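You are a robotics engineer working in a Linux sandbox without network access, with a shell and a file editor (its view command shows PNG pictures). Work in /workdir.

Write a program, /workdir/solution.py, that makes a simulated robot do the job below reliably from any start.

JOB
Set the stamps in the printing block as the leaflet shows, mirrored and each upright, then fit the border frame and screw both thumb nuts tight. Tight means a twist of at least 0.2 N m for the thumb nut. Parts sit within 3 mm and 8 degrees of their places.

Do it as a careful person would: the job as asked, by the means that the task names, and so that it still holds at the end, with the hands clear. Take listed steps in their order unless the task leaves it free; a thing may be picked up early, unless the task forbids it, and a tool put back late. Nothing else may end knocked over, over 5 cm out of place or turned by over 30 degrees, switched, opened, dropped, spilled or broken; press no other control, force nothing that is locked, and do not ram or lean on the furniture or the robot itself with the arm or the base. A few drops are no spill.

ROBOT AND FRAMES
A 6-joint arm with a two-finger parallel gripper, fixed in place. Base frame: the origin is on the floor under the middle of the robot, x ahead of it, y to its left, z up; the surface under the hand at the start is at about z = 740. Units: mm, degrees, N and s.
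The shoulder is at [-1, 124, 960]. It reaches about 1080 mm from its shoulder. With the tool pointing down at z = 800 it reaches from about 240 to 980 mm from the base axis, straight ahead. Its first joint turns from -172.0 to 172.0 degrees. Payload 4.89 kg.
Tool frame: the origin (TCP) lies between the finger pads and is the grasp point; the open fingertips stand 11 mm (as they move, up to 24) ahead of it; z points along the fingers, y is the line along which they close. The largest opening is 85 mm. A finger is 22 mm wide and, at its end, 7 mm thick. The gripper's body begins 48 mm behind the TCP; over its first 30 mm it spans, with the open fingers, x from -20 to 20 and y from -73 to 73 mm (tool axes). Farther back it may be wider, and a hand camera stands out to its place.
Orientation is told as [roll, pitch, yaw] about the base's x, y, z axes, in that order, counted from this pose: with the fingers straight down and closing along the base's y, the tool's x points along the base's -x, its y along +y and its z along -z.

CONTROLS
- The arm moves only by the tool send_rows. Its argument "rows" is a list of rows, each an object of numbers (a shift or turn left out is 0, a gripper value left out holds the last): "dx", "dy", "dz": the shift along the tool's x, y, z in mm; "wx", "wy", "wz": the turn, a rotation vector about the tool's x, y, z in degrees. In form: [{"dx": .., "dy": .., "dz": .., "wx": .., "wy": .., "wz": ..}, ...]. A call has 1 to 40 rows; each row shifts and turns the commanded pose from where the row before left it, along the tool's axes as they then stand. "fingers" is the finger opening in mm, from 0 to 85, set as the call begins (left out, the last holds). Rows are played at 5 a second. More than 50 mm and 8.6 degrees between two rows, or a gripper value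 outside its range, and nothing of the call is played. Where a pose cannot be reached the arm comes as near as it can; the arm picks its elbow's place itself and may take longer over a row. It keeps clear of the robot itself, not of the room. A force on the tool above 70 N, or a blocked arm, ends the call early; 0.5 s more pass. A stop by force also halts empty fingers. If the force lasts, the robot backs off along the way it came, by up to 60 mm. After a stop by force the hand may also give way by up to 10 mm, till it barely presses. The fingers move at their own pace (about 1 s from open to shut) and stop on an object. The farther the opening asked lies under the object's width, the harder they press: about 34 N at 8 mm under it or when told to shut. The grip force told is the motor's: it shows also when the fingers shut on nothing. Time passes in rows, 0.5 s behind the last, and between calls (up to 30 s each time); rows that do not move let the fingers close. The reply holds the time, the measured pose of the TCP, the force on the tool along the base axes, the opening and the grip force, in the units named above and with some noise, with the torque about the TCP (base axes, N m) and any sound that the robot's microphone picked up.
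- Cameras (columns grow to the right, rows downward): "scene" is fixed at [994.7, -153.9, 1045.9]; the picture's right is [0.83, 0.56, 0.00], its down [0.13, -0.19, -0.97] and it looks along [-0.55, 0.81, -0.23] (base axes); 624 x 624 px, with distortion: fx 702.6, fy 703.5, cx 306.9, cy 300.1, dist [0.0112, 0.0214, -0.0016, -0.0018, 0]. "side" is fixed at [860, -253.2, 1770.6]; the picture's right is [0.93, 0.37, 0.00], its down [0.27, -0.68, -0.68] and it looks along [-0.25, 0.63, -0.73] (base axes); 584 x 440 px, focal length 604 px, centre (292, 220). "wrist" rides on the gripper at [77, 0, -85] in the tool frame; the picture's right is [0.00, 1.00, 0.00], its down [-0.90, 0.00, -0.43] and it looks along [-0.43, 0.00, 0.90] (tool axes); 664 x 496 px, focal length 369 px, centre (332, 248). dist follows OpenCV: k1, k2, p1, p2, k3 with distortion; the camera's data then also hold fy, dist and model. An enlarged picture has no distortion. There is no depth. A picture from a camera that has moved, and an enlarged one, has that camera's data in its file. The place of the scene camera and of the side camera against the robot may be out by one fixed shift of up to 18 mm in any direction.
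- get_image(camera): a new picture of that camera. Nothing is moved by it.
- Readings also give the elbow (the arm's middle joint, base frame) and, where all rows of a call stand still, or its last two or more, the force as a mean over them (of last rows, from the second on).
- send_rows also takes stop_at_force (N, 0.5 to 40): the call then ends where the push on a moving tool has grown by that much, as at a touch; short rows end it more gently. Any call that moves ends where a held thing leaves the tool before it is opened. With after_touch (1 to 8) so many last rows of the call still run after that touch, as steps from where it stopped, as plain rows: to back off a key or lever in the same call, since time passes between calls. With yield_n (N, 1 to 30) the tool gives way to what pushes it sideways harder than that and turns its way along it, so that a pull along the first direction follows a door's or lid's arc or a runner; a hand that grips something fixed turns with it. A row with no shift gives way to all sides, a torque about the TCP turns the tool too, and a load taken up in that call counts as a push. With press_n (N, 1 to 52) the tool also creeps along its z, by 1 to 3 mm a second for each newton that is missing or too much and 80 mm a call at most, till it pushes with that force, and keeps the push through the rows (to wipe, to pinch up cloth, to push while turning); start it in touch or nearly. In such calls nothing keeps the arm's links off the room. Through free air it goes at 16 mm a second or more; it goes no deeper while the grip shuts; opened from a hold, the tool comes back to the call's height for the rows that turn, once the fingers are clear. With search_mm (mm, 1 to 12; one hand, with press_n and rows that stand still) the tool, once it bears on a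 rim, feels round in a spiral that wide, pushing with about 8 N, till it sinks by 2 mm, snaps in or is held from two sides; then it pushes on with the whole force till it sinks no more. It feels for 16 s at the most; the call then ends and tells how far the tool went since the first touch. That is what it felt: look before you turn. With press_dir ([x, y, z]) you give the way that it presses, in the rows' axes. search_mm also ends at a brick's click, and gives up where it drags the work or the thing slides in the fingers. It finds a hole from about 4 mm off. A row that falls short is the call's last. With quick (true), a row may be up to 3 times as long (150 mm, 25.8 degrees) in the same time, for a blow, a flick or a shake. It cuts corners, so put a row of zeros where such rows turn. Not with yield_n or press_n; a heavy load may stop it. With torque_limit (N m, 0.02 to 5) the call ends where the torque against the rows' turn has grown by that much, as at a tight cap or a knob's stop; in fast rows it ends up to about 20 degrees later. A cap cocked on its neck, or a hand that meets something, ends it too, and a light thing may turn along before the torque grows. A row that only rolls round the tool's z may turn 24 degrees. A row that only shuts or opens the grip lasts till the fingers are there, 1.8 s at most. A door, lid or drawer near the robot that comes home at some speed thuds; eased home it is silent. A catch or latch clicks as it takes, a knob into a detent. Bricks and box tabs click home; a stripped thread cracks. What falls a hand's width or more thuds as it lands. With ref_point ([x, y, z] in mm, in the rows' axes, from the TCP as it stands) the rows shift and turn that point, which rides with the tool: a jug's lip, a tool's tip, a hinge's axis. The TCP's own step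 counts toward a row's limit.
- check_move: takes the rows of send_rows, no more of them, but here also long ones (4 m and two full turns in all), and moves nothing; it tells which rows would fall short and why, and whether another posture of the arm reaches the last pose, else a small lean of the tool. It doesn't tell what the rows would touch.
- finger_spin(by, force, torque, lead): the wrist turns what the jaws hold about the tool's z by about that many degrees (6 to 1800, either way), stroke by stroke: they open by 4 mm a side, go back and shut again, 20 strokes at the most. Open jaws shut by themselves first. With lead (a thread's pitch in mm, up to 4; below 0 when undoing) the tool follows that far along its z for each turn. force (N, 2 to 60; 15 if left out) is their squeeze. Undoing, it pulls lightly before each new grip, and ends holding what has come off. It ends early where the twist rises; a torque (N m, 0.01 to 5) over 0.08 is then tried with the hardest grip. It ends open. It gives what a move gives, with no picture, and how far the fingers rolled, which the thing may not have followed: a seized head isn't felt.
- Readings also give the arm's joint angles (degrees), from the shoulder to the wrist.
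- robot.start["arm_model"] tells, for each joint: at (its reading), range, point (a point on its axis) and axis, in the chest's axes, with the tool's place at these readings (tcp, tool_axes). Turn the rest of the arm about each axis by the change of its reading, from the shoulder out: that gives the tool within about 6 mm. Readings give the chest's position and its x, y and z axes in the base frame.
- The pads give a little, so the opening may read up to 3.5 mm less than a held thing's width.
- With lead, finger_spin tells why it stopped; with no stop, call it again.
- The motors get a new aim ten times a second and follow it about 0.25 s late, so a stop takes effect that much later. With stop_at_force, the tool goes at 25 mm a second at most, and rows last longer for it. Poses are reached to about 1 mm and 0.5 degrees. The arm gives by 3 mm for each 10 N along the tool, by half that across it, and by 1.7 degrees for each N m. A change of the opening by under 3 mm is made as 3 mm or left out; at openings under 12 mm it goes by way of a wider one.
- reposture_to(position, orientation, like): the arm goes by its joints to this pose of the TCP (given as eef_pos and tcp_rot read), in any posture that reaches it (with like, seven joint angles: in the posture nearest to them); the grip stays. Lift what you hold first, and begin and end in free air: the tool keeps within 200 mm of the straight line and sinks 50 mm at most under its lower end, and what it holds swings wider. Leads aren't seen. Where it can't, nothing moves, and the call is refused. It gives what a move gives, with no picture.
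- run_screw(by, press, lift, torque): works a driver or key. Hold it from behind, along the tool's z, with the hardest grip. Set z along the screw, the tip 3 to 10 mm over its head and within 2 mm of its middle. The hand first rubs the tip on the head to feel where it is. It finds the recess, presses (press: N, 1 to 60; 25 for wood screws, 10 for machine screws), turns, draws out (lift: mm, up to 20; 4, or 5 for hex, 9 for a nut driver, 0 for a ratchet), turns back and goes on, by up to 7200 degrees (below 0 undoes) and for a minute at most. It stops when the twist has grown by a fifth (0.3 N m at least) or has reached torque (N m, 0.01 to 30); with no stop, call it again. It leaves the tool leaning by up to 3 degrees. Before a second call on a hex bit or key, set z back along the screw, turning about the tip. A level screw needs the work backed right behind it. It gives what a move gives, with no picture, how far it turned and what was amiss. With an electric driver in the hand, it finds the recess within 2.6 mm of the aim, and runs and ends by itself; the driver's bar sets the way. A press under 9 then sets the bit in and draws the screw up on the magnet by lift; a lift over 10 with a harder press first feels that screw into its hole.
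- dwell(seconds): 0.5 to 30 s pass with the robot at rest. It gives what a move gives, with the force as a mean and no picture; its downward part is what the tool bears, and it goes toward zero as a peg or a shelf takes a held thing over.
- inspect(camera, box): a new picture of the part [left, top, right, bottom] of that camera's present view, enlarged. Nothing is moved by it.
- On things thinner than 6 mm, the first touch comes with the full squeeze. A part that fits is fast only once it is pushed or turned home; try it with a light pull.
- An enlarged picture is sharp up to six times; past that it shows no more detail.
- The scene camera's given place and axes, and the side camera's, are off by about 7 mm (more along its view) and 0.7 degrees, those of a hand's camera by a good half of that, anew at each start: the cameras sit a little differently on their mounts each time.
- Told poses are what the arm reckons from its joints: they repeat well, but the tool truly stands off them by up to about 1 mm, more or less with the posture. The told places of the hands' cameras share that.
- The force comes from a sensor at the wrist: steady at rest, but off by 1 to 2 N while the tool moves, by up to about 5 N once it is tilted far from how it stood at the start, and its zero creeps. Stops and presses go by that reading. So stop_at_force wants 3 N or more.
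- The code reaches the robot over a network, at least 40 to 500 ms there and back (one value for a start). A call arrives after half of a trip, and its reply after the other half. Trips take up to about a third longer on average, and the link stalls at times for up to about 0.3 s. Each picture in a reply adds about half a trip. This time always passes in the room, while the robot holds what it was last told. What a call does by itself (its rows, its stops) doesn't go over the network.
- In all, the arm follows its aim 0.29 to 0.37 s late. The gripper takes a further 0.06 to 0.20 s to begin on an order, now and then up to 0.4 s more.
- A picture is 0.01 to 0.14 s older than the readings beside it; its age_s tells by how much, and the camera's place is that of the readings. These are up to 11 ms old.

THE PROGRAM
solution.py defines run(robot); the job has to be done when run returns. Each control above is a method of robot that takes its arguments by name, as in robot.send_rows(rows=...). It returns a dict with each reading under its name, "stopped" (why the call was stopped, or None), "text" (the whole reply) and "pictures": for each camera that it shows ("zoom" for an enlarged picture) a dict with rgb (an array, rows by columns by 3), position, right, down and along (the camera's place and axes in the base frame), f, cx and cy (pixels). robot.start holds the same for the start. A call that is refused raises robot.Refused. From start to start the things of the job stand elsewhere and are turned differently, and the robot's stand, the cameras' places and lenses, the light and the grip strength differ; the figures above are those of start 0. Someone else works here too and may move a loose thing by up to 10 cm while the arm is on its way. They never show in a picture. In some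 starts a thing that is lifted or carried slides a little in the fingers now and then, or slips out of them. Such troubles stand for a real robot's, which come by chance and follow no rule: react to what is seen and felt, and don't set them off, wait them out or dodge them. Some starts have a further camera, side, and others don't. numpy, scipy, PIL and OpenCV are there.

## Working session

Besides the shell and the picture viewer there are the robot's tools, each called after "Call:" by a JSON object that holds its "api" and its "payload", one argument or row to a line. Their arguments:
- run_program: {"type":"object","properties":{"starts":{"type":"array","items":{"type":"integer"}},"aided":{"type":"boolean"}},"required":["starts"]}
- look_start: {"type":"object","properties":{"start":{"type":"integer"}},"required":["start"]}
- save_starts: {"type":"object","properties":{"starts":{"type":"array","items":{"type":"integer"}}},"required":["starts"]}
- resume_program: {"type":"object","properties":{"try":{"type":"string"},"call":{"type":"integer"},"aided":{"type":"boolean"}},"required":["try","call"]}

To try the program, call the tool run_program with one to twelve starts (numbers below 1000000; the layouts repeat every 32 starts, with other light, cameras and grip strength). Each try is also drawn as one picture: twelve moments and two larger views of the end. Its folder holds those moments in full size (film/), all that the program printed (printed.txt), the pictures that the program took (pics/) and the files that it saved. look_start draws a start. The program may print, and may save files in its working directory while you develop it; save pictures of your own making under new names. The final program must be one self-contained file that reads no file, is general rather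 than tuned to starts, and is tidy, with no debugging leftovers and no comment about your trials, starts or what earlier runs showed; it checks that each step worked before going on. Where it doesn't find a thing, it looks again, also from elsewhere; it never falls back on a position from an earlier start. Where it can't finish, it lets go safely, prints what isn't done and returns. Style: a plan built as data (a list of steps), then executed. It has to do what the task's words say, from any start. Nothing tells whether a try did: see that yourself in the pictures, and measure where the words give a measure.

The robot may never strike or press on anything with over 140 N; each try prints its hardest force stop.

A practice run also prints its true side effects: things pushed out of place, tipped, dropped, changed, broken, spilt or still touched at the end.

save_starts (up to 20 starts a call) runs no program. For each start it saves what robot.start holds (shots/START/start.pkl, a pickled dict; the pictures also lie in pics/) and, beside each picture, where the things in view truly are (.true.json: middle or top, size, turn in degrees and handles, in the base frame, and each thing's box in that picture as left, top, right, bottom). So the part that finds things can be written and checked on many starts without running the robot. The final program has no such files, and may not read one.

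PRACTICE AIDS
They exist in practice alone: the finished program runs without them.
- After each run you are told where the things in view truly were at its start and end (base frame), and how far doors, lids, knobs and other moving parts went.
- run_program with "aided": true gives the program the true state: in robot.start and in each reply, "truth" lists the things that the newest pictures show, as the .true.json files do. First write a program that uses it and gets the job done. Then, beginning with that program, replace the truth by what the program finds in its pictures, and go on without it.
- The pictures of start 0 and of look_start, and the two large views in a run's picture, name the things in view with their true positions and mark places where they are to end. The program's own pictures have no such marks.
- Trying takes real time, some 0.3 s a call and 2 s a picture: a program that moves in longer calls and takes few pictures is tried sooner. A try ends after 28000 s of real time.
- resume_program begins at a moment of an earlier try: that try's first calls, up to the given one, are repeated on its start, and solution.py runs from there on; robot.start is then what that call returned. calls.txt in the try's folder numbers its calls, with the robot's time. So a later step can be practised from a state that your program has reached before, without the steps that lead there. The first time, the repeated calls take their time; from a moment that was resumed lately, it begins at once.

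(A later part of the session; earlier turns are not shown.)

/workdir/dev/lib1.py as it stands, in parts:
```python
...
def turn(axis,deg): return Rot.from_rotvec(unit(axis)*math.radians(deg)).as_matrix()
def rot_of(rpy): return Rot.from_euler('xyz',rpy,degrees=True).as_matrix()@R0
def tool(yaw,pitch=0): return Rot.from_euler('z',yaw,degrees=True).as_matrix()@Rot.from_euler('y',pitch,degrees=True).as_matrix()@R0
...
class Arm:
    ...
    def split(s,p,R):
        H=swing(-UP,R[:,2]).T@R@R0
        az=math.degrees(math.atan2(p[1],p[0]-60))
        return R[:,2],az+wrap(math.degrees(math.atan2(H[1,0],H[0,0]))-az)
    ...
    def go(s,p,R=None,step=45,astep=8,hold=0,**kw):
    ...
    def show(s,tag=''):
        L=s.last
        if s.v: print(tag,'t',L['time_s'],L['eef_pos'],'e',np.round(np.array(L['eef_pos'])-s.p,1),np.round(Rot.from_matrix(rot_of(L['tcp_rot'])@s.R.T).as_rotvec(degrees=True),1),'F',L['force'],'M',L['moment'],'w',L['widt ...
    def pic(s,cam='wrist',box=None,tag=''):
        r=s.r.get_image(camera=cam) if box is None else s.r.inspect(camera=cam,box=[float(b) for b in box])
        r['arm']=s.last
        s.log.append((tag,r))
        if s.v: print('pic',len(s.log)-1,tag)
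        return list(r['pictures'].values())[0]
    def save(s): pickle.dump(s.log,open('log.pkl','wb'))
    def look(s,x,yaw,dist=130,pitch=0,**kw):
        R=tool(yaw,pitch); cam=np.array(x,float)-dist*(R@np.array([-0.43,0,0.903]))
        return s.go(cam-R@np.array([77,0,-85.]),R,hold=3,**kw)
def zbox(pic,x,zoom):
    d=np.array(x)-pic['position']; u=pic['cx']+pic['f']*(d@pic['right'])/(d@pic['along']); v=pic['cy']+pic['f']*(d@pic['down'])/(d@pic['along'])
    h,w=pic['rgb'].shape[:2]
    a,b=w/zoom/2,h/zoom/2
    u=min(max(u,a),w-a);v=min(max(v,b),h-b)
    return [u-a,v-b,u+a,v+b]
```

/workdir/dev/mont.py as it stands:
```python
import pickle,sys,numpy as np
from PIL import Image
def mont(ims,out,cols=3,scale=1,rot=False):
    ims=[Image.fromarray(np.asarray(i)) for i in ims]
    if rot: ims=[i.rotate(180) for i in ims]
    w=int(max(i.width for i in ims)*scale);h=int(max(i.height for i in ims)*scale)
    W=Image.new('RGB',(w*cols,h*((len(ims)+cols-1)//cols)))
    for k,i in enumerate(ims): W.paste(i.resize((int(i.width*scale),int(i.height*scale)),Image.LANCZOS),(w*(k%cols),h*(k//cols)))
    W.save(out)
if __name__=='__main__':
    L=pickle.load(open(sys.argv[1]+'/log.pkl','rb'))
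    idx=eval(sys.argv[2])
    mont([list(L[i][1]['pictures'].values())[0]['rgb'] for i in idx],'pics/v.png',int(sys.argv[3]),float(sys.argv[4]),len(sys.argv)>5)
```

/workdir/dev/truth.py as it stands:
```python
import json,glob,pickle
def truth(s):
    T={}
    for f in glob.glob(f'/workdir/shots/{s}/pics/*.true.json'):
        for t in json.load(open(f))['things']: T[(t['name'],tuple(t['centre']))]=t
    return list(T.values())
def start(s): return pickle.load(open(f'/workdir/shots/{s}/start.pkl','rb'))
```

View /workdir/pics/v1.png

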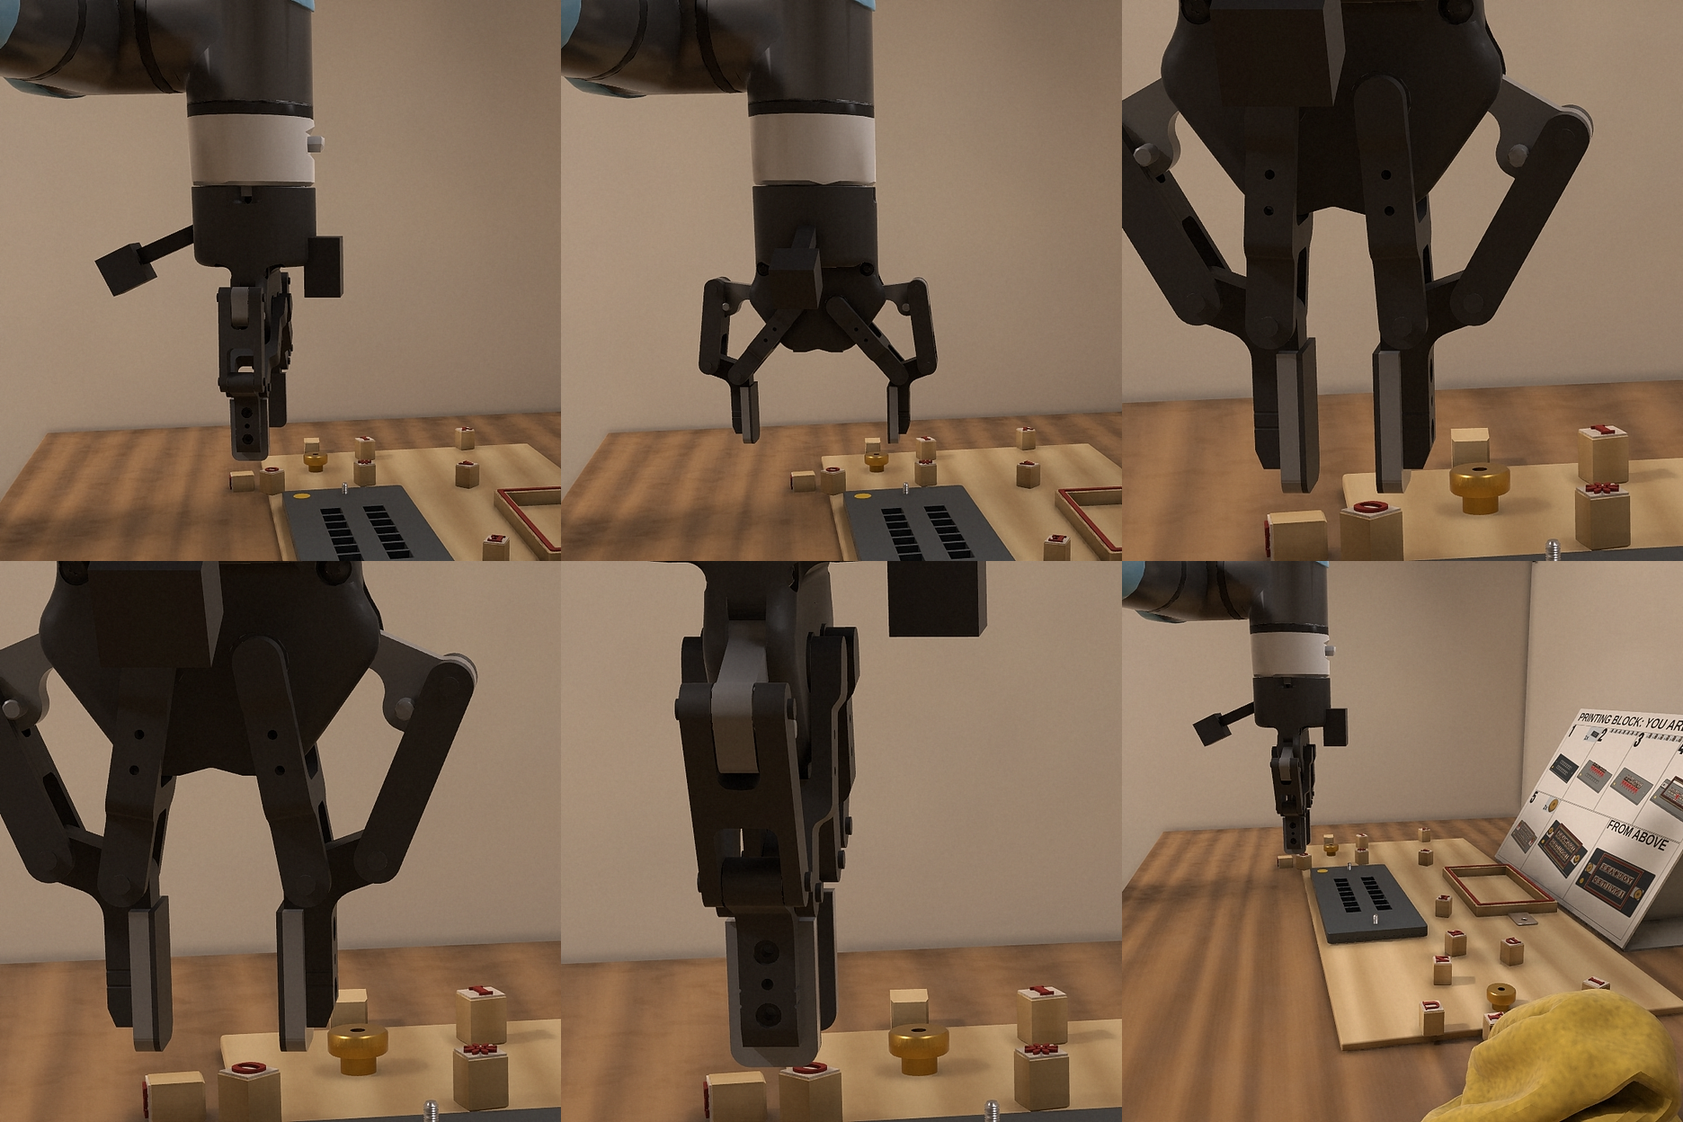

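View /workdir/pics/v.png

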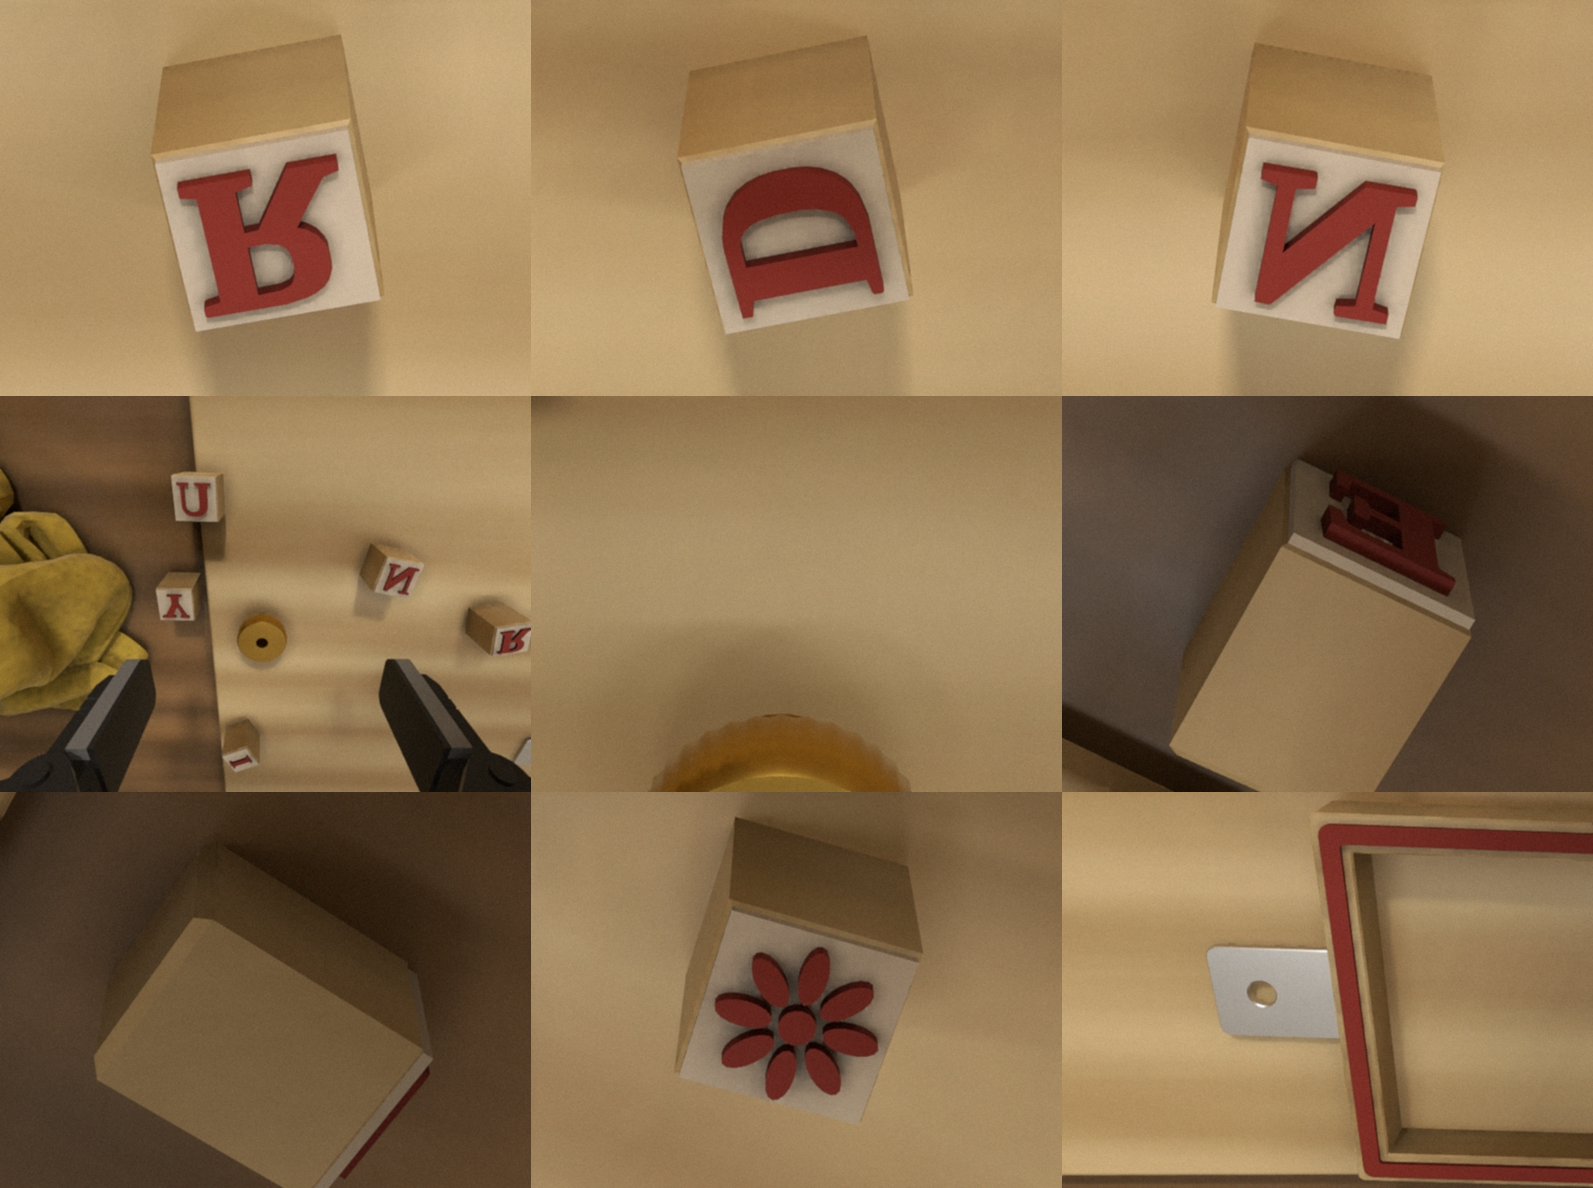

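```bash
cd /workdir
cat > dev/geo1.py <<'E'
import pickle,numpy as np,cv2
from lib1 import *
from truth import *
from scipy.optimize import least_squares
from scipy.ndimage import map_coordinates,gaussian_filter1d
for s in range(0,32,5):
    st=start(s);w=st['pictures']['wrist'];R=rot_of(st['tcp_rot'])
    print((R.T@(w['position']-st['eef_pos'])).round(1),(R.T@w['along']).round(3),w.keys() if s==0 else '')
L=pickle.load(open('../runs/005_start0/log.pkl','rb'))
P=[list(r['pictures'].values())[0] for t,r in L if t.startswith('block')]
def proj(p,X,c):
    A=np.array([p['right'],p['down'],p['along']]).T
    Rc=A@Rot.from_rotvec(c[3:6],degrees=True).as_matrix(); pc=p['position']+A@c[:3]
    q=(X-pc)@Rc
    return q[:,:2]/q[:,2:]*p['f']+[p['cx']+c[6],p['cy']+c[7]]
def seg(a,b,n,t0=.15):
    t=np.linspace(t0,1-t0,n)[:,None]; return np.array(a)*(1-t)+np.array(b)*t
def model(g):
    pitch,size,row,dx,dy,dr,hl,hw=g
    X=[];N=[];K=[]
    def add(x,n,k): X.append(x);N.append(np.broadcast_to(n,x.shape));K.extend([k]*len(x))
    for i in range(7):
        for j in(-1,1):
            c=np.array([(i-3)*pitch,j*row,0]);h=size/2
            for n in([1,0,0],[-1,0,0],[0,1,0],[0,-1,0]):
                n=np.array(n,float);t=np.cross(UP,n); add(seg(c+h*n-h*t,c+h*n+h*t,4),n,0)
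    a=np.linspace(0,2*np.pi,32,endpoint=False);n=np.c_[np.cos(a),np.sin(a),0*a]
    add(np.array([dx,dy,0])+dr*n,-n,1)
    for n,h,w in(([1,0,0],hl,hw),([-1,0,0],hl,hw),([0,1,0],hw,hl),([0,-1,0],hw,hl)):
        n=np.array(n,float);t=np.cross(UP,n); add(seg(h*n-w*t,h*n+w*t,30,.08),n,2)
    return np.vstack(X),np.vstack(N),np.array(K)
def world(x):
    X,N,K=model(x[14:]);R=Rot.from_euler('zyx',x[3:6],degrees=True).as_matrix()
    return X@R.T+x[:3],N@R.T,K
x=np.array([496,525,760,-45,0,0, 0,0,0,0,0,0,0,0, 21,19,19,-120,-40,8,140,60.])
# crude start from the dot
rows=[]
for p in P[::4]:
    I=p['rgb'].astype(float);m=((I[...,2]<.3*I[...,0])&(I[...,0]>100)&(I[...,1]>.65*I[...,0])).astype(np.uint8)
    n,lab,stt,cen=cv2.connectedComponentsWithStats(m)
    u=proj(p,np.array([[496-113,525+56,760.]]),np.zeros(8))[0]
    k=np.argmin(np.linalg.norm(cen-u,axis=1)+1e3*(stt[:,4]<100));print(u,cen[k],stt[k,4]); 
    if np.linalg.norm(cen[k]-u)<40: rows.append((p,cen[k]))
r=least_squares(lambda y:np.r_[np.concatenate([proj(p,np.array([[y[0],y[1],760]]),np.r_[y[2:],0,0])[0]-c for p,c in rows]),y[2:5]/20,y[5:]/2],np.r_[383,581,np.zeros(6)])
print(r.x.round(2)); x[6:12]=r.x[2:]; d=r.x[:2]-[496,525]; x[17:19]=[(d[0]-d[1])/2**.5,(d[0]+d[1])/2**.5]
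for rng in(2.5,2,1.2,.8,.6,.6):
    obs=[]
    X,N,K=world(x)
    for p in P:
        I=p['rgb'].astype(float).mean(2);u=proj(p,X,x[6:14]);t=proj(p,X+.1*np.cross(UP,N),x[6:14])-u;nn=proj(p,X+.1*N,x[6:14])-u
        n=np.c_[t[:,1],-t[:,0]];n/=np.linalg.norm(n,axis=1)[:,None];n*=np.sign((n*nn).sum(1))[:,None]
        sc=(n*nn).sum(1)*10
        ok=(u>8).all(1)&(u<[656,488]).all(1)&~((K==2)&(((p['position']-X)*N).sum(1)>0))
        if p['f']<400: ok&=(u[:,1]<320)&(K>0)
        if not ok.any(): continue
        W=max(3,rng*np.median(sc[ok]));s=np.linspace(-W,W,41)
        q=u[:,None]+s[None,:,None]*n[:,None]
        I=cv2.GaussianBlur(I,(0,0),1)
        pr=map_coordinates(I,[q[...,1],q[...,0]],order=1);g=np.gradient(pr,axis=1);k=g[:,1:-1].argmax(1)+1;i=np.arange(len(k))
        a,b,c=g[i,k-1],g[i,k],g[i,k+1];off=s[k]+np.clip(.5*(a-c)/(a-2*b+c-1e-9),-1,1)*(s[1]-s[0])
        ok&=(b/(s[1]-s[0])>1.5)&(k>1)&(k<39)
        obs.append((p,np.nonzero(ok)[0],(u+off[:,None]*n)[ok],n[ok],sc[ok]))
    def res(y,split=False):
        X=world(y)[0]
        o=[((proj(p,X[i],y[6:14])-m)*n).sum(1)/sc for p,i,m,n,sc in obs]
        return o if split else np.r_[np.concatenate(o),y[6:9]*.01,y[12:14]*.3]
    x=least_squares(res,x,loss='soft_l1',f_scale=.1).x
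    print(x.round(2))
print([(len(o),round(float(np.median(abs(o))),2)) for o in res(x,True) if len(o)])
np.save('cal005.npy',x)
E
cd dev; python3 geo1.py
```

```text
[ 76.6   0.6 -84.9] [-0.43   0.001  0.903] dict_keys(['position', 'right', 'down', 'along', 'f', 'cx', 'cy', 'age_s', 'rgb'])
[ 77.2   0.4 -85. ] [-0.431  0.001  0.902] 
[ 77.   -0.4 -84.9] [-0.43  -0.001  0.903] 
[ 76.8  -0.7 -84.9] [-0.431 -0.001  0.902] 
[ 77.2   0.2 -84.7] [-0.43  -0.001  0.903] 
[ 77.5  -0.1 -84.8] [-0.43   0.003  0.903] 
[ 76.4   0.2 -85. ] [-0.431  0.     0.903] 
[515.54448542 186.11550478] [524.23251029 184.88683128] 486
[530.59473928 187.68566716] [541.39376218 188.69785575] 513
[382.90788563 382.88476964] [387.13242009 393.33789954] 219
[252.67268989  36.48194297] [245.34722222  32.20512821] 936
[ 3.7606e+02  5.8201e+02  4.9000e-01 -2.4300e+00 -1.0500e+00  2.8000e-01
 -1.7000e-01 -2.4000e-01]
[ 4.9655e+02  5.2514e+02  7.6175e+02 -4.5120e+01  6.3000e-01  3.1000e-01
 -1.4200e+00 -1.9500e+00  2.3190e+01  2.0000e-01  2.2000e-01  2.0000e-01
 -5.4000e-01 -4.0000e-02  1.9340e+01  1.8030e+01  1.8640e+01 -1.1177e+02
 -3.9740e+01  7.7500e+00  1.2527e+02  5.6220e+01]
[ 4.9699e+02  5.2505e+02  7.6266e+02 -4.5000e+01  1.4000e-01  1.0000e-01
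 -8.5000e-01 -2.0200e+00  3.8400e+00  2.2000e-01  4.0000e-02  7.0000e-02
 -6.5000e-01 -2.5000e-01  2.1880e+01  2.0070e+01  2.0570e+01 -1.2217e+02
 -4.3280e+01  8.4500e+00  1.3535e+02  6.1840e+01]
[ 4.9734e+02  5.2482e+02  7.6314e+02 -4.4640e+01  5.0000e-02  5.0000e-02
 -1.8300e+00 -2.4900e+00 -2.9150e+01  1.6000e-01  2.2000e-01 -2.5000e-01
 -5.9000e-01 -1.0000e-01  2.5280e+01  2.2870e+01  2.3430e+01 -1.3969e+02
 -4.9360e+01  9.6300e+00  1.5382e+02  7.0430e+01]
[ 4.9736e+02  5.2479e+02  7.6322e+02 -4.4710e+01  4.0000e-02 -2.0000e-02
 -1.4600e+00 -2.4000e+00 -3.1340e+01  1.9000e-01  1.5000e-01 -1.9000e-01
 -5.9000e-01 -1.0000e-01  2.5500e+01  2.3060e+01  2.3620e+01 -1.4084e+02
 -4.9750e+01  9.7100e+00  1.5455e+02  7.0990e+01]
[ 4.9741e+02  5.2478e+02  7.6328e+02 -4.4660e+01  5.0000e-02 -3.0000e-02
 -1.6200e+00 -2.4800e+00 -3.8370e+01  1.8000e-01  1.7000e-01 -2.3000e-01
 -5.8000e-01 -6.0000e-02  2.6160e+01  2.3660e+01  2.4230e+01 -1.4452e+02
 -5.1040e+01  9.9600e+00  1.5848e+02  7.2830e+01]
[ 4.9742e+02  5.2478e+02  7.6330e+02 -4.4630e+01  6.0000e-02 -3.0000e-02
 -1.7200e+00 -2.5400e+00 -4.0530e+01  1.7000e-01  1.9000e-01 -2.4000e-01
 -5.6000e-01 -7.0000e-02  2.6360e+01  2.3850e+01  2.4420e+01 -1.4563e+02
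 -5.1430e+01  1.0040e+01  1.5968e+02  7.3400e+01]
[(64, 0.08), (185, 0.21), (33, 0.09), (191, 0.18), (44, 0.13), (187, 0.18), (27, 0.13), (74, 0.11), (185, 0.15), (13, 0.11)]
```

```bash
cd /workdir; cat dev/lib1.py > solution.py; cat >> solution.py <<'E'
def run(robot):
    a=Arm(robot); a.v=False
    B=np.array([496.3,525,761.]); RB=turn(UP,-45)
    def blk(x,y,z=0): return B+RB@[x,y,z]
    for yaw,pitch,dist,x in [(45,0,330,0),(45,20,170,-80),(45,0,160,80),(-45,0,170,-60),(135,0,170,60),(135,-20,300,0)]:
        a.look(blk(x,0),yaw,dist=dist,pitch=pitch)
        p=a.pic(tag='block'); a.pic(box=zbox(p,blk(x,0),2.5),tag='blockz')
    N=[780,361,760]
    for yaw,pitch in [(45,0),(-30,0),(110,0),(20,-30)]:
        a.look(N,yaw,dist=170,pitch=pitch)
        p=a.pic(tag='nut'); a.pic(box=zbox(p,N,5),tag='nutz')
    a.v=True
    a.go([687,445,830],tool(-34),fingers=32,hold=3)
    p=a.pic(tag='pre'); a.pic(box=zbox(p,[687,445,772],4),tag='prez')
    a.go([687,445,786],stop_at_force=6,hold=1)
    a.go(a.p,fingers=8,hold=1)
    a.go([687,445,830],hold=2)
    p=a.pic(tag='held'); a.pic(box=zbox(p,a.p+[0,0,-20],4),tag='heldz')
    T=blk(-43,20)
    a.go([T[0],T[1],815],tool(-45),hold=3)
    p=a.pic(tag='over'); a.pic(box=zbox(p,a.p+[0,0,-30],3),tag='overz')
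    for z in (802,799,797,795,793,791,789,787):
        a.go([T[0],T[1],z],stop_at_force=5,step=1,hold=2)
        if a.last['stopped']: break
    print(a.last['text'])
    p=a.pic(tag='in'); a.pic(box=zbox(p,a.p+[0,0,-30],3),tag='inz')
    a.go(a.p,fingers=24,hold=1)
    a.go(a.p+[0,0,45],hold=2)
    p=a.pic(tag='out'); a.pic(box=zbox(p,T,3),tag='outz')
    # fingertip height at several openings
    a.v=False
    for w in (18,30,50):
        a.go([620,420,790],fingers=w,hold=2)
        a.go([620,420,755],stop_at_force=3,step=1.5)
        a.show('tip'); a.go(a.p,hold=3); a.show('tip')
    a.go([620,420,830])
    a.save()
E
cd dev; python3 -c "
import pickle,numpy as np
p=list(pickle.load(open('../runs/006_start0/log.pkl','rb'))[12][1]['pictures'].values())[0]
d=p['along']+p['right']*(327-332)/p['f']+p['down']*(309-248)/p['f']; print(p['position']+d*(765-p['position'][2])/d[2])"
```

```text
[785.90021097 363.29412474 765.        ]
```

```bash
cd /workdir; sed -i 's/N=\[780,361,760\]/N=[786,363,760]/' solution.py; grep -n 'N=\[' solution.py
```

```text
86:    N=[786,363,760]
```

Call:
{"api": "run_program", "payload": {
  "starts": [0]
}}

```text
start 0: the program ran to its end; ended at 96 s after 64 calls; force stops 0; side effects: none; picture: runs/007_start0/film.png
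truly, at the start (base frame, mm): printing block middle [496.0, 525.0, 761.0], turned -45.0 degrees; letter y stamp middle [797.0, 312.0, 753.0], turned -46.0 degrees; letter o stamp middle [316.0, 612.0, 761.0], turned 84.0 degrees; letter u stamp middle [747.0, 287.0, 761.0], turned 134.0 degrees; flower stamp middle [377.0, 690.0, 761.0], turned 148.0 degrees; letter a stamp middle [471.0, 744.0, 761.0], turned -93.0 degrees; letter r stamp middle [687.0, 445.0, 761.0], turned -34.0 degrees; letter e stamp middle [616.0, 545.0, 761.0], turned 15.0 degrees; letter i stamp middle [853.0, 410.0, 761.0], turned 71.0 degrees; letter n stamp middle [708.0, 375.0, 761.0], turned 124.0 degrees; letter v stamp middle [382.0, 888.0, 761.0], turned -124.0 degrees; letter i stamp middle [312.0, 779.0, 761.0], turned 59.0 degrees; letter t stamp middle [224.0, 789.0, 749.0], turned -139.0 degrees; letter e stamp middle [262.0, 623.0, 749.0], turned 137.0 degrees; letter d stamp middle [749.0, 458.0, 761.0], turned 57.0 degrees; border frame middle [632.0, 669.0, 756.0], turned 133.0 degrees
truly, at the end (base frame, mm): printing block middle [496.0, 525.0, 761.0], turned -45.0 degrees; letter y stamp middle [797.0, 312.0, 753.0], turned -46.0 degrees; letter o stamp middle [316.0, 612.0, 761.0], turned 84.0 degrees; letter u stamp middle [747.0, 287.0, 761.0], turned 134.0 degrees; flower stamp middle [377.0, 689.0, 761.0], turned 148.0 degrees; letter a stamp middle [471.0, 744.0, 761.0], turned -93.0 degrees; letter r stamp middle [480.0, 569.0, 767.0], turned -45.0 degrees; letter e stamp middle [616.0, 545.0, 761.0], turned 15.0 degrees; letter i stamp middle [853.0, 410.0, 761.0], turned 71.0 degrees; letter n stamp middle [708.0, 375.0, 761.0], turned 124.0 degrees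; letter v stamp middle [382.0, 888.0, 761.0], turned -124.0 degrees; letter i stamp middle [312.0, 779.0, 761.0], turned 59.0 degrees; letter t stamp middle [224.0, 789.0, 749.0], turned -139.0 degrees; letter e stamp middle [262.0, 623.0, 749.0], turned 137.0 degrees; letter d stamp middle [749.0, 458.0, 761.0], turned 57.0 degrees; border frame middle [632.0, 669.0, 756.0], turned 133.0 degrees
 t 45.2 [685.7, 445.7, 829.7] e [-1.3  0.7 -0.3] [0.1 0.1 0.1] F [0.5, -0.6, 1.0] M [0.08, 0.07, -0.01] w 31.4 0.1 
pic 20 pre
pic 21 prez
 t 48.6 [686.3, 445.8, 785.9] e [-0.7  0.8 -0.1] [0.1 0.1 0.1] F [0.7, -0.6, 1.2] M [0.08, 0.09, 0.01] w 31.4 0.0 
 t 50.4 [686.3, 445.8, 786.0] e [-0.7  0.8  0. ] [0.1 0.1 0.1] F [0.6, -1.0, 1.3] M [0.12, 0.08, 0.01] w 18.1 31.6 
 t 51.8 [686.1, 445.6, 829.5] e [-0.9  0.6 -0.5] [0.1 0.1 0.1] F [-0.5, -1.1, 0.3] M [0.15, -0.06, 0.0] w 18.1 31.5 
pic 22 held
pic 23 heldz
 t 55.0 [478.8, 569.2, 814.9] e [-1.2 -0.3 -0.1] [0.1 0.1 0.3] F [0.2, -1.1, 1.0] M [0.15, 0.03, 0.0] w 18.1 31.5 
pic 24 over
pic 25 overz
 t 59.5 [479.6, 569.7, 802.0] e [-0.4  0.2  0. ] [0.1 0.1 0.3] F [-0.4, -0.4, 1.1] M [0.06, -0.06, 0.0] w 18.1 31.2 
 t 61.3 [479.6, 569.6, 799.2] e [-0.4  0.1  0.2] [0.1 0.1 0.3] F [-0.1, -0.6, 1.2] M [0.08, -0.01, 0.0] w 18.1 31.2 
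 t 62.9 [479.8, 569.7, 797.1] e [-0.2  0.2  0.1] [0.1 0.1 0.3] F [0.0, -0.3, 1.6] M [0.03, 0.01, 0.01] w 18.1 31.7 
 t 64.5 [479.5, 569.8, 795.1] e [-0.5  0.3  0.1] [0.1 0.1 0.3] F [0.0, -0.8, 1.1] M [0.09, 0.01, 0.01] w 18.1 32.2 
 t 66.2 [479.1, 569.5, 793.4] e [-0.9 -0.   0.4] [0.2 0.1 0.2] F [1.9, 1.1, 1.7] M [0.05, -0.02, 0.0] w 18.1 31.1 
 t 67.8 [479.3, 569.5, 792.0] e [-0.7 -0.   1. ] [0.1 0.1 0.3] F [0.0, -0.1, 3.1] M [0.07, -0.03, 0.01] w 18.1 31.6 
 t 69.3 [479.3, 569.5, 792.0] e [-0.7 -0.   3. ] [0.1 0.1 0.3] F [0.1, -0.3, 1.7] M [0.1, -0.04, 0.01] w 18.1 31.2 stopped in row 4: the force on the tool changed by as much as was asked; the commanded pose now lies on the row's line, as far along as the tool got
time_s: 69.3
eef_pos: [479.3, 569.5, 792.0]
tcp_rot: [0.0, 0.2, -44.7]
force: [0.1, -0.3, 1.7]
mean force: [-1.09, -1.2, 7.61]
moment: [0.1, -0.04, 0.01]
width: 18.1
grip_force: 31.2
joint angles: [42.6, 42.2, 0.0, 85.8, 127.9, 89.8, 87.4]
elbow: [264.9, 197.8, 1275.1]
joints allow a turn about the tool's z of: [80.0, -260.0]
chest position: [-0.1, 0.1, 960.0]
chest axes: [[1.0, 0.0, 0.0], [0.0, 1.0, 0.0], [0.0, 0.0, 1.0]]
stopped in row 4: the force on the tool changed by as much as was asked; the commanded pose now lies on the row's line, as far along as the tool got
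pic 26 in
pic 27 inz
 t 71.3 [479.3, 569.5, 791.9] e [ 0.   0.  -0.1] [0. 0. 0.] F [0.1, -0.6, 1.2] M [0.07, 0.01, 0.0] w 24.1 0.0 
 t 72.8 [479.4, 569.7, 837.0] e [0.1 0.2 0. ] [0. 0. 0.] F [-0.1, -0.6, 0.7] M [0.06, -0.01, -0.01] w 24.1 0.0 
pic 28 out
pic 29 outz
```

```bash
cd /workdir
python3 dev/mont.py runs/007_start0 "[13,19,20,24,25,28]" 3 0.85
cd dev; python3 - <<'E'
s=open('geo1.py').read()
a=s.index('for s in range(0,32,5)'); b=s.index('L=pickle')
s=s[:a]+s[b:]
a=s.index('# crude start'); b=s.index('for rng in')
s=s[:a]+"""P+=[list(r['pictures'].values())[0] for t,r in pickle.load(open('../runs/007_start0/log.pkl','rb')) if t.startswith('block')]
x=np.array([496.8,525,762,-45,0,0, -1.2,-2.2,0,.2,.1,-.1,-.5,-.5, 21.5,19.5,20,-119,-42,8.2,140,60.])
"""+s[b:]
s=s.replace("for rng in(2.5,2,1.2,.8,.6,.6)","for rng in(1.5,1.2,.8,.6,.6)").replace("    print(x.round(2))","print(x.round(2).tolist())").replace("y[12:14]*.3","(y[12:14]+.5)*.3")
open('geo1.py','w').write(s)
E
python3 geo1.py
```

```text
[497.05, 524.89, 762.96, -45.07, 0.05, -0.11, -0.95, -2.44, 10.34, 0.12, 0.1, 0.16, -0.58, -0.54, 21.56, 19.46, 19.98, -119.09, -41.97, 8.2, 139.81, 59.95]
[(116, 0.12), (187, 0.19), (14, 0.01), (14, 0.14), (90, 0.09), (193, 0.23), (14, 0.19), (15, 0.02), (41, 0.1), (185, 0.16), (49, 0.14), (74, 0.21), (182, 0.15), (34, 0.12), (122, 0.16), (254, 0.18), (76, 0.09), (89, 0.26), (24, 0.04), (72, 0.18), (86, 0.16), (89, 0.15), (54, 0.13), (91, 0.18), (54, 0.14), (302, 0.18)]
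```

View /workdir/pics/v.png

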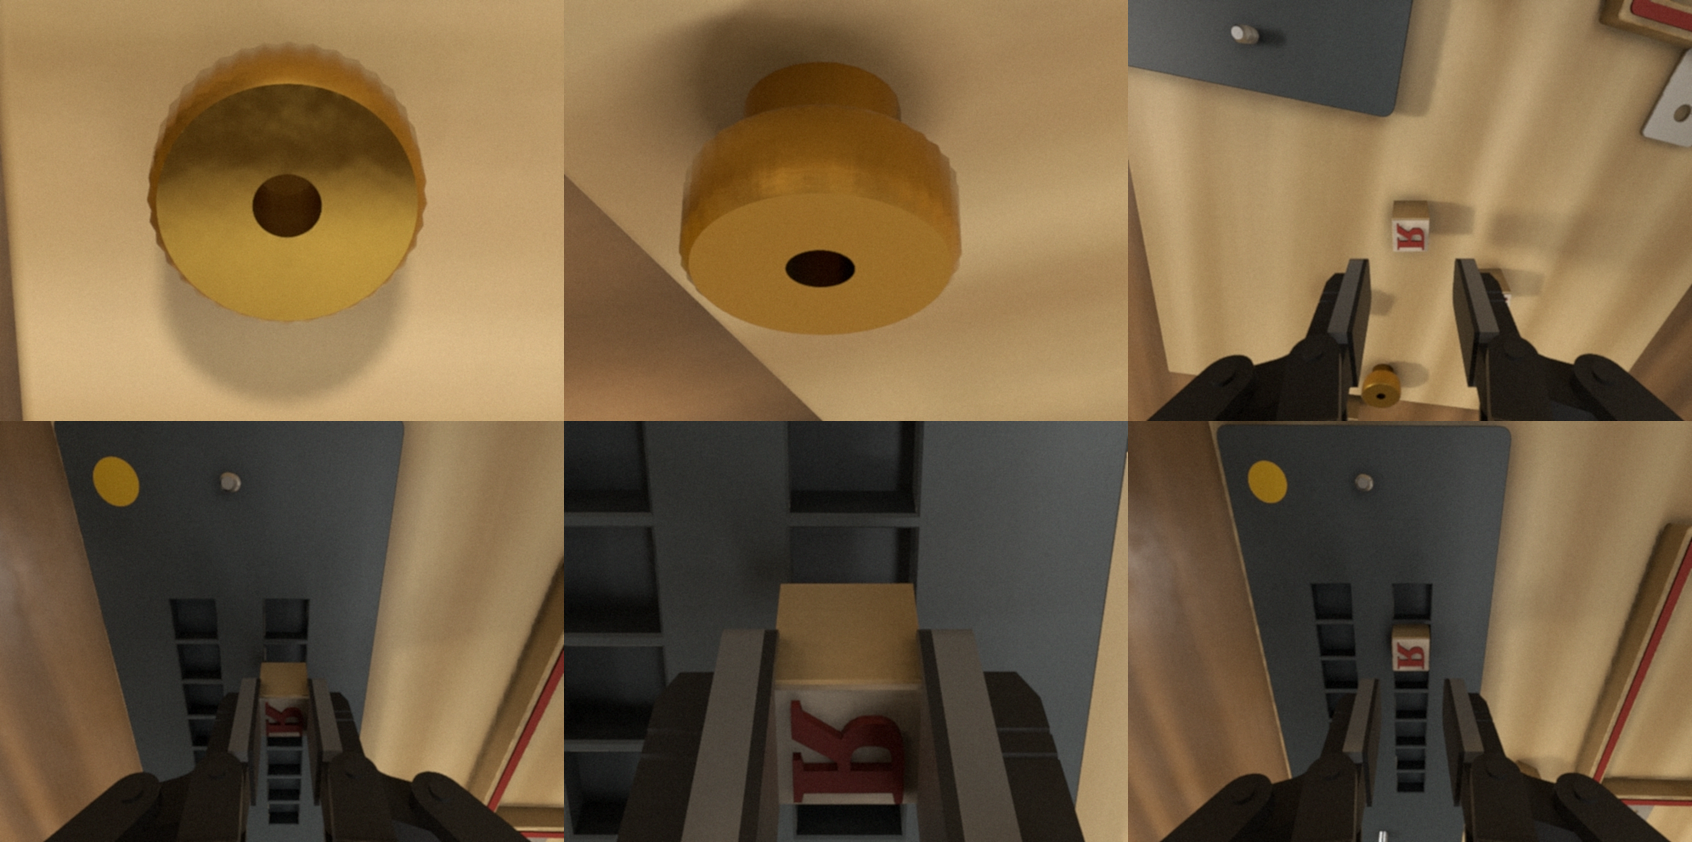

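```bash
cd /workdir/dev; cat > geo2.py <<'E'
exec(open('geo1.py').read().split("for rng in")[0])
x=np.load('cal005.npy')
poses=sorted({tuple(p['position'].round(0)) for p in P})
grp=[];ids=[]
for p in P:
    for k,g in enumerate(grp):
        if np.linalg.norm(g-p['position'])<2: ids.append(k);break
    else: ids.append(len(grp));grp.append(p['position'])
def proj2(p,X,y,k):
    c=y[6:14];A=np.array([p['right'],p['down'],p['along']]).T
    e=y[24+6*k:30+6*k]
    Rc=A@Rot.from_rotvec(c[3:6]+e[3:],degrees=True).as_matrix(); pc=p['position']+A@c[:3]+e[:3]
    q=(X-pc)@Rc; q=q[:,:2]/q[:,2:]
    if p['f']<400: q=q*(1+y[23]*(q*q).sum(1)[:,None])
    return q*p['f']*(1+y[22]/100)+[p['cx']+c[6],p['cy']+c[7]]
y=np.r_[x,0,0,np.zeros(6*len(grp))]
for rng in(.8,.5,.5):
    obs=[];X,N,K=world(y[:22])
    for p,kk in zip(P,ids):
        I=p['rgb'].astype(float).mean(2);u=proj2(p,X,y,kk);t=proj2(p,X+.1*np.cross(UP,N),y,kk)-u;nn=proj2(p,X+.1*N,y,kk)-u
        n=np.c_[t[:,1],-t[:,0]];n/=np.linalg.norm(n,axis=1)[:,None];n*=np.sign((n*nn).sum(1))[:,None];sc=(n*nn).sum(1)*10
        face=((p['position']-X)*N).sum(1)>0
        ok=(u>8).all(1)&(u<[656,488]).all(1)&~((K==2)&face)
        if p['f']<400: ok&=(u[:,1]<320)&(K>0)
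        if not ok.any(): continue
        W=max(3,rng*np.median(sc[ok]));s=np.linspace(-W,W,41);q=u[:,None]+s[None,:,None]*n[:,None]
        I=cv2.GaussianBlur(I,(0,0),1)
        pr=map_coordinates(I,[q[...,1],q[...,0]],order=1);g=np.gradient(pr,axis=1);k=g[:,1:-1].argmax(1)+1;i=np.arange(len(k))
        a,b,c=g[i,k-1],g[i,k],g[i,k+1];off=s[k]+np.clip(.5*(a-c)/(a-2*b+c-1e-9),-1,1)*(s[1]-s[0])
        ok&=(b/(s[1]-s[0])>1.5)&(k>1)&(k<39)
        obs.append((p,np.nonzero(ok)[0],(u+off[:,None]*n)[ok],n[ok],sc[ok],kk,face[ok]))
    def res(y,split=False):
        X=world(y[:22])[0]
        o=[((proj2(p,X[i],y,kk)-m)*n).sum(1)/sc for p,i,m,n,sc,kk,f in obs]
        return o if split else np.r_[np.concatenate(o)/.08,(y[12:14]+.5)*10,(y[24:].reshape(-1,6)/[.3,.3,.3,.04,.04,.04]).ravel(),(y[20:22]-[140,60])*100]
    y=least_squares(res,y,loss='soft_l1').x
print(y[:24].round(3).tolist());print(y[24:].reshape(-1,6).round(2))
o=res(y,True);print([round(float(np.median(abs(a))),2) for a in o if len(a)])
kk=np.concatenate([K[b[1]] for b in obs]);ff=np.concatenate([b[6] for b in obs]);o=np.concatenate(o);zz=np.concatenate([[b[0]['f']>400]*len(b[1]) for b in obs])
for k in range(3):
  for f in(0,1):
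    for z in (0,1):
      m=(kk==k)&(ff==f)&(zz==z)
      if m.any():print(k,f,z,m.sum(),np.median(o[m]).round(3),np.median(abs(o[m]-np.median(o[m]))).round(3))
E
python3 geo2.py
```

```text
[496.965, 524.896, 762.387, -44.762, 0.016, -0.027, -1.231, -2.549, 11.102, 0.139, 0.163, -0.109, -0.541, -0.406, 21.588, 19.446, 20.008, -119.223, -42.041, 8.225, 139.995, 60.066, -0.225, -0.002]
[[ 0.    0.06 -0.02 -0.03  0.02 -0.03]
 [ 0.36 -0.64 -0.23 -0.09  0.19 -0.01]
 [-0.25  0.12 -0.1   0.02 -0.01  0.02]
 [ 0.23 -0.05  0.11  0.08 -0.07  0.  ]
 [ 0.18 -0.19 -0.06 -0.02  0.06 -0.05]
 [-0.42  0.04 -0.25  0.05 -0.01 -0.  ]
 [-0.1   0.42  0.23  0.01 -0.03  0.02]
 [-0.33  0.22  0.02 -0.08 -0.03  0.16]
 [ 0.51  0.04 -0.01 -0.02  0.08  0.03]
 [-0.07 -0.26  0.47  0.09 -0.03 -0.05]]
[0.14, 0.21, 0.09, 0.06, 0.09, 0.14, 0.08, 0.04, 0.09, 0.13, 0.08, 0.1, 0.12, 0.04, 0.1, 0.15, 0.09, 0.19, 0.03, 0.1, 0.11, 0.14, 0.07, 0.14, 0.13, 0.16]
0 0 1 729 0.026 0.16
0 1 1 733 -0.017 0.153
1 0 0 90 -0.027 0.08
1 0 1 34 -0.039 0.086
1 1 0 102 0.037 0.103
1 1 1 30 0.029 0.114
2 0 0 545 -0.021 0.105
2 0 1 246 0.013 0.071
```

```bash
cd /workdir/dev
cat > g.py <<'E'
import pickle,numpy as np,cv2
from lib1 import *
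from mont import mont
C0=np.array([-1.2,-2.5,11.1,.14,.16,-.1])
def load(run): return [(t,list(r['pictures'].values())[0]) for t,r in pickle.load(open(f'/workdir/runs/{run}/log.pkl','rb'))]
def cam(p,c=C0):
    A=np.array([p['right'],p['down'],p['along']]).T
    return A@Rot.from_rotvec(c[3:6],degrees=True).as_matrix(),p['position']+A@c[:3]
def proj(p,X,c=C0):
    Rc,pc=cam(p,c);q=(X-pc)@Rc
    return q[...,:2]/q[...,2:]*p['f']+[p['cx']-.5,p['cy']-.5]
def ortho(p,o,R,hx,hy,res,c=C0,grid=0):
    xs=np.arange(-hx,hx+1e-6,res);ys=np.arange(hy,-hy-1e-6,-res)
    X=np.array(o)+xs[None,:,None]*R[:,0]+ys[:,None,None]*R[:,1]
    u=proj(p,X,c).astype(np.float32);I=cv2.remap(p['rgb'],u[...,0],u[...,1],cv2.INTER_LINEAR)
    if grid:
        I[np.abs(ys/grid-np.round(ys/grid))<res/grid/2,::3]=(0,255,255);I[::3,np.abs(xs/grid-np.round(xs/grid))<res/grid/2]=(0,255,255)
    return I
E
python3 - <<'E'
from g import *
L=load('006_start0');print([(i,t) for i,(t,p) in enumerate(L) if i>=20])
RF=turn(UP,133);F=np.array([632,669,0.])
ims=[]
for i,x in((21,-105),(22,105),(27,-105)):
    ims.append(ortho(L[i][1],F+RF@[x,0,764],RF,40,60,.16,grid=10))
for i,x in((21,-105),(22,105),(27,-105)):
    ims.append(ortho(L[i][1],F+RF@[x,0,750],RF,40,25,.16,grid=10))
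W=np.vstack([np.hstack(ims[:3]),np.hstack(ims[3:])]);cv2.imwrite('../pics/v.png',W[...,::-1])
# frame red line numbers
for i,x in((21,-105),(22,105),(27,-105),(25,105),(24,-105)):
  for z in(764,):
    I=ortho(L[i][1],F+RF@[0,0,z],RF,140,65,.1).astype(float);r=(I[...,0]>1.9*I[...,1])&(I[...,0]>50)
    col=r[:,1400+int(np.sign(x)*800)];row=r[650]
    print(i,z,65-np.nonzero(np.diff(col))[0]*.1,np.nonzero(np.diff(row))[0]*.1-140)
E
```

```text
[(20, 'frame'), (21, 'framez'), (22, 'framez'), (23, 'frame'), (24, 'framez'), (25, 'framez'), (26, 'frame'), (27, 'framez'), (28, 'framez')]
21 764 [ 52.3  47.3 -49.3 -54.6] [-91.7 -86.6]
22 764 [ 52.7  47.8 -48.7 -54.1] [85.8 90.9]
27 764 [ 52.4  47.4 -49.4 -54.3] [-91.5 -86.7]
25 764 [ 52.7  47.9 -49.  -54. ] [85.7 90.5]
24 764 [ 52.3  47.5 -49.3 -54.2] [-92.1 -86.6]
```

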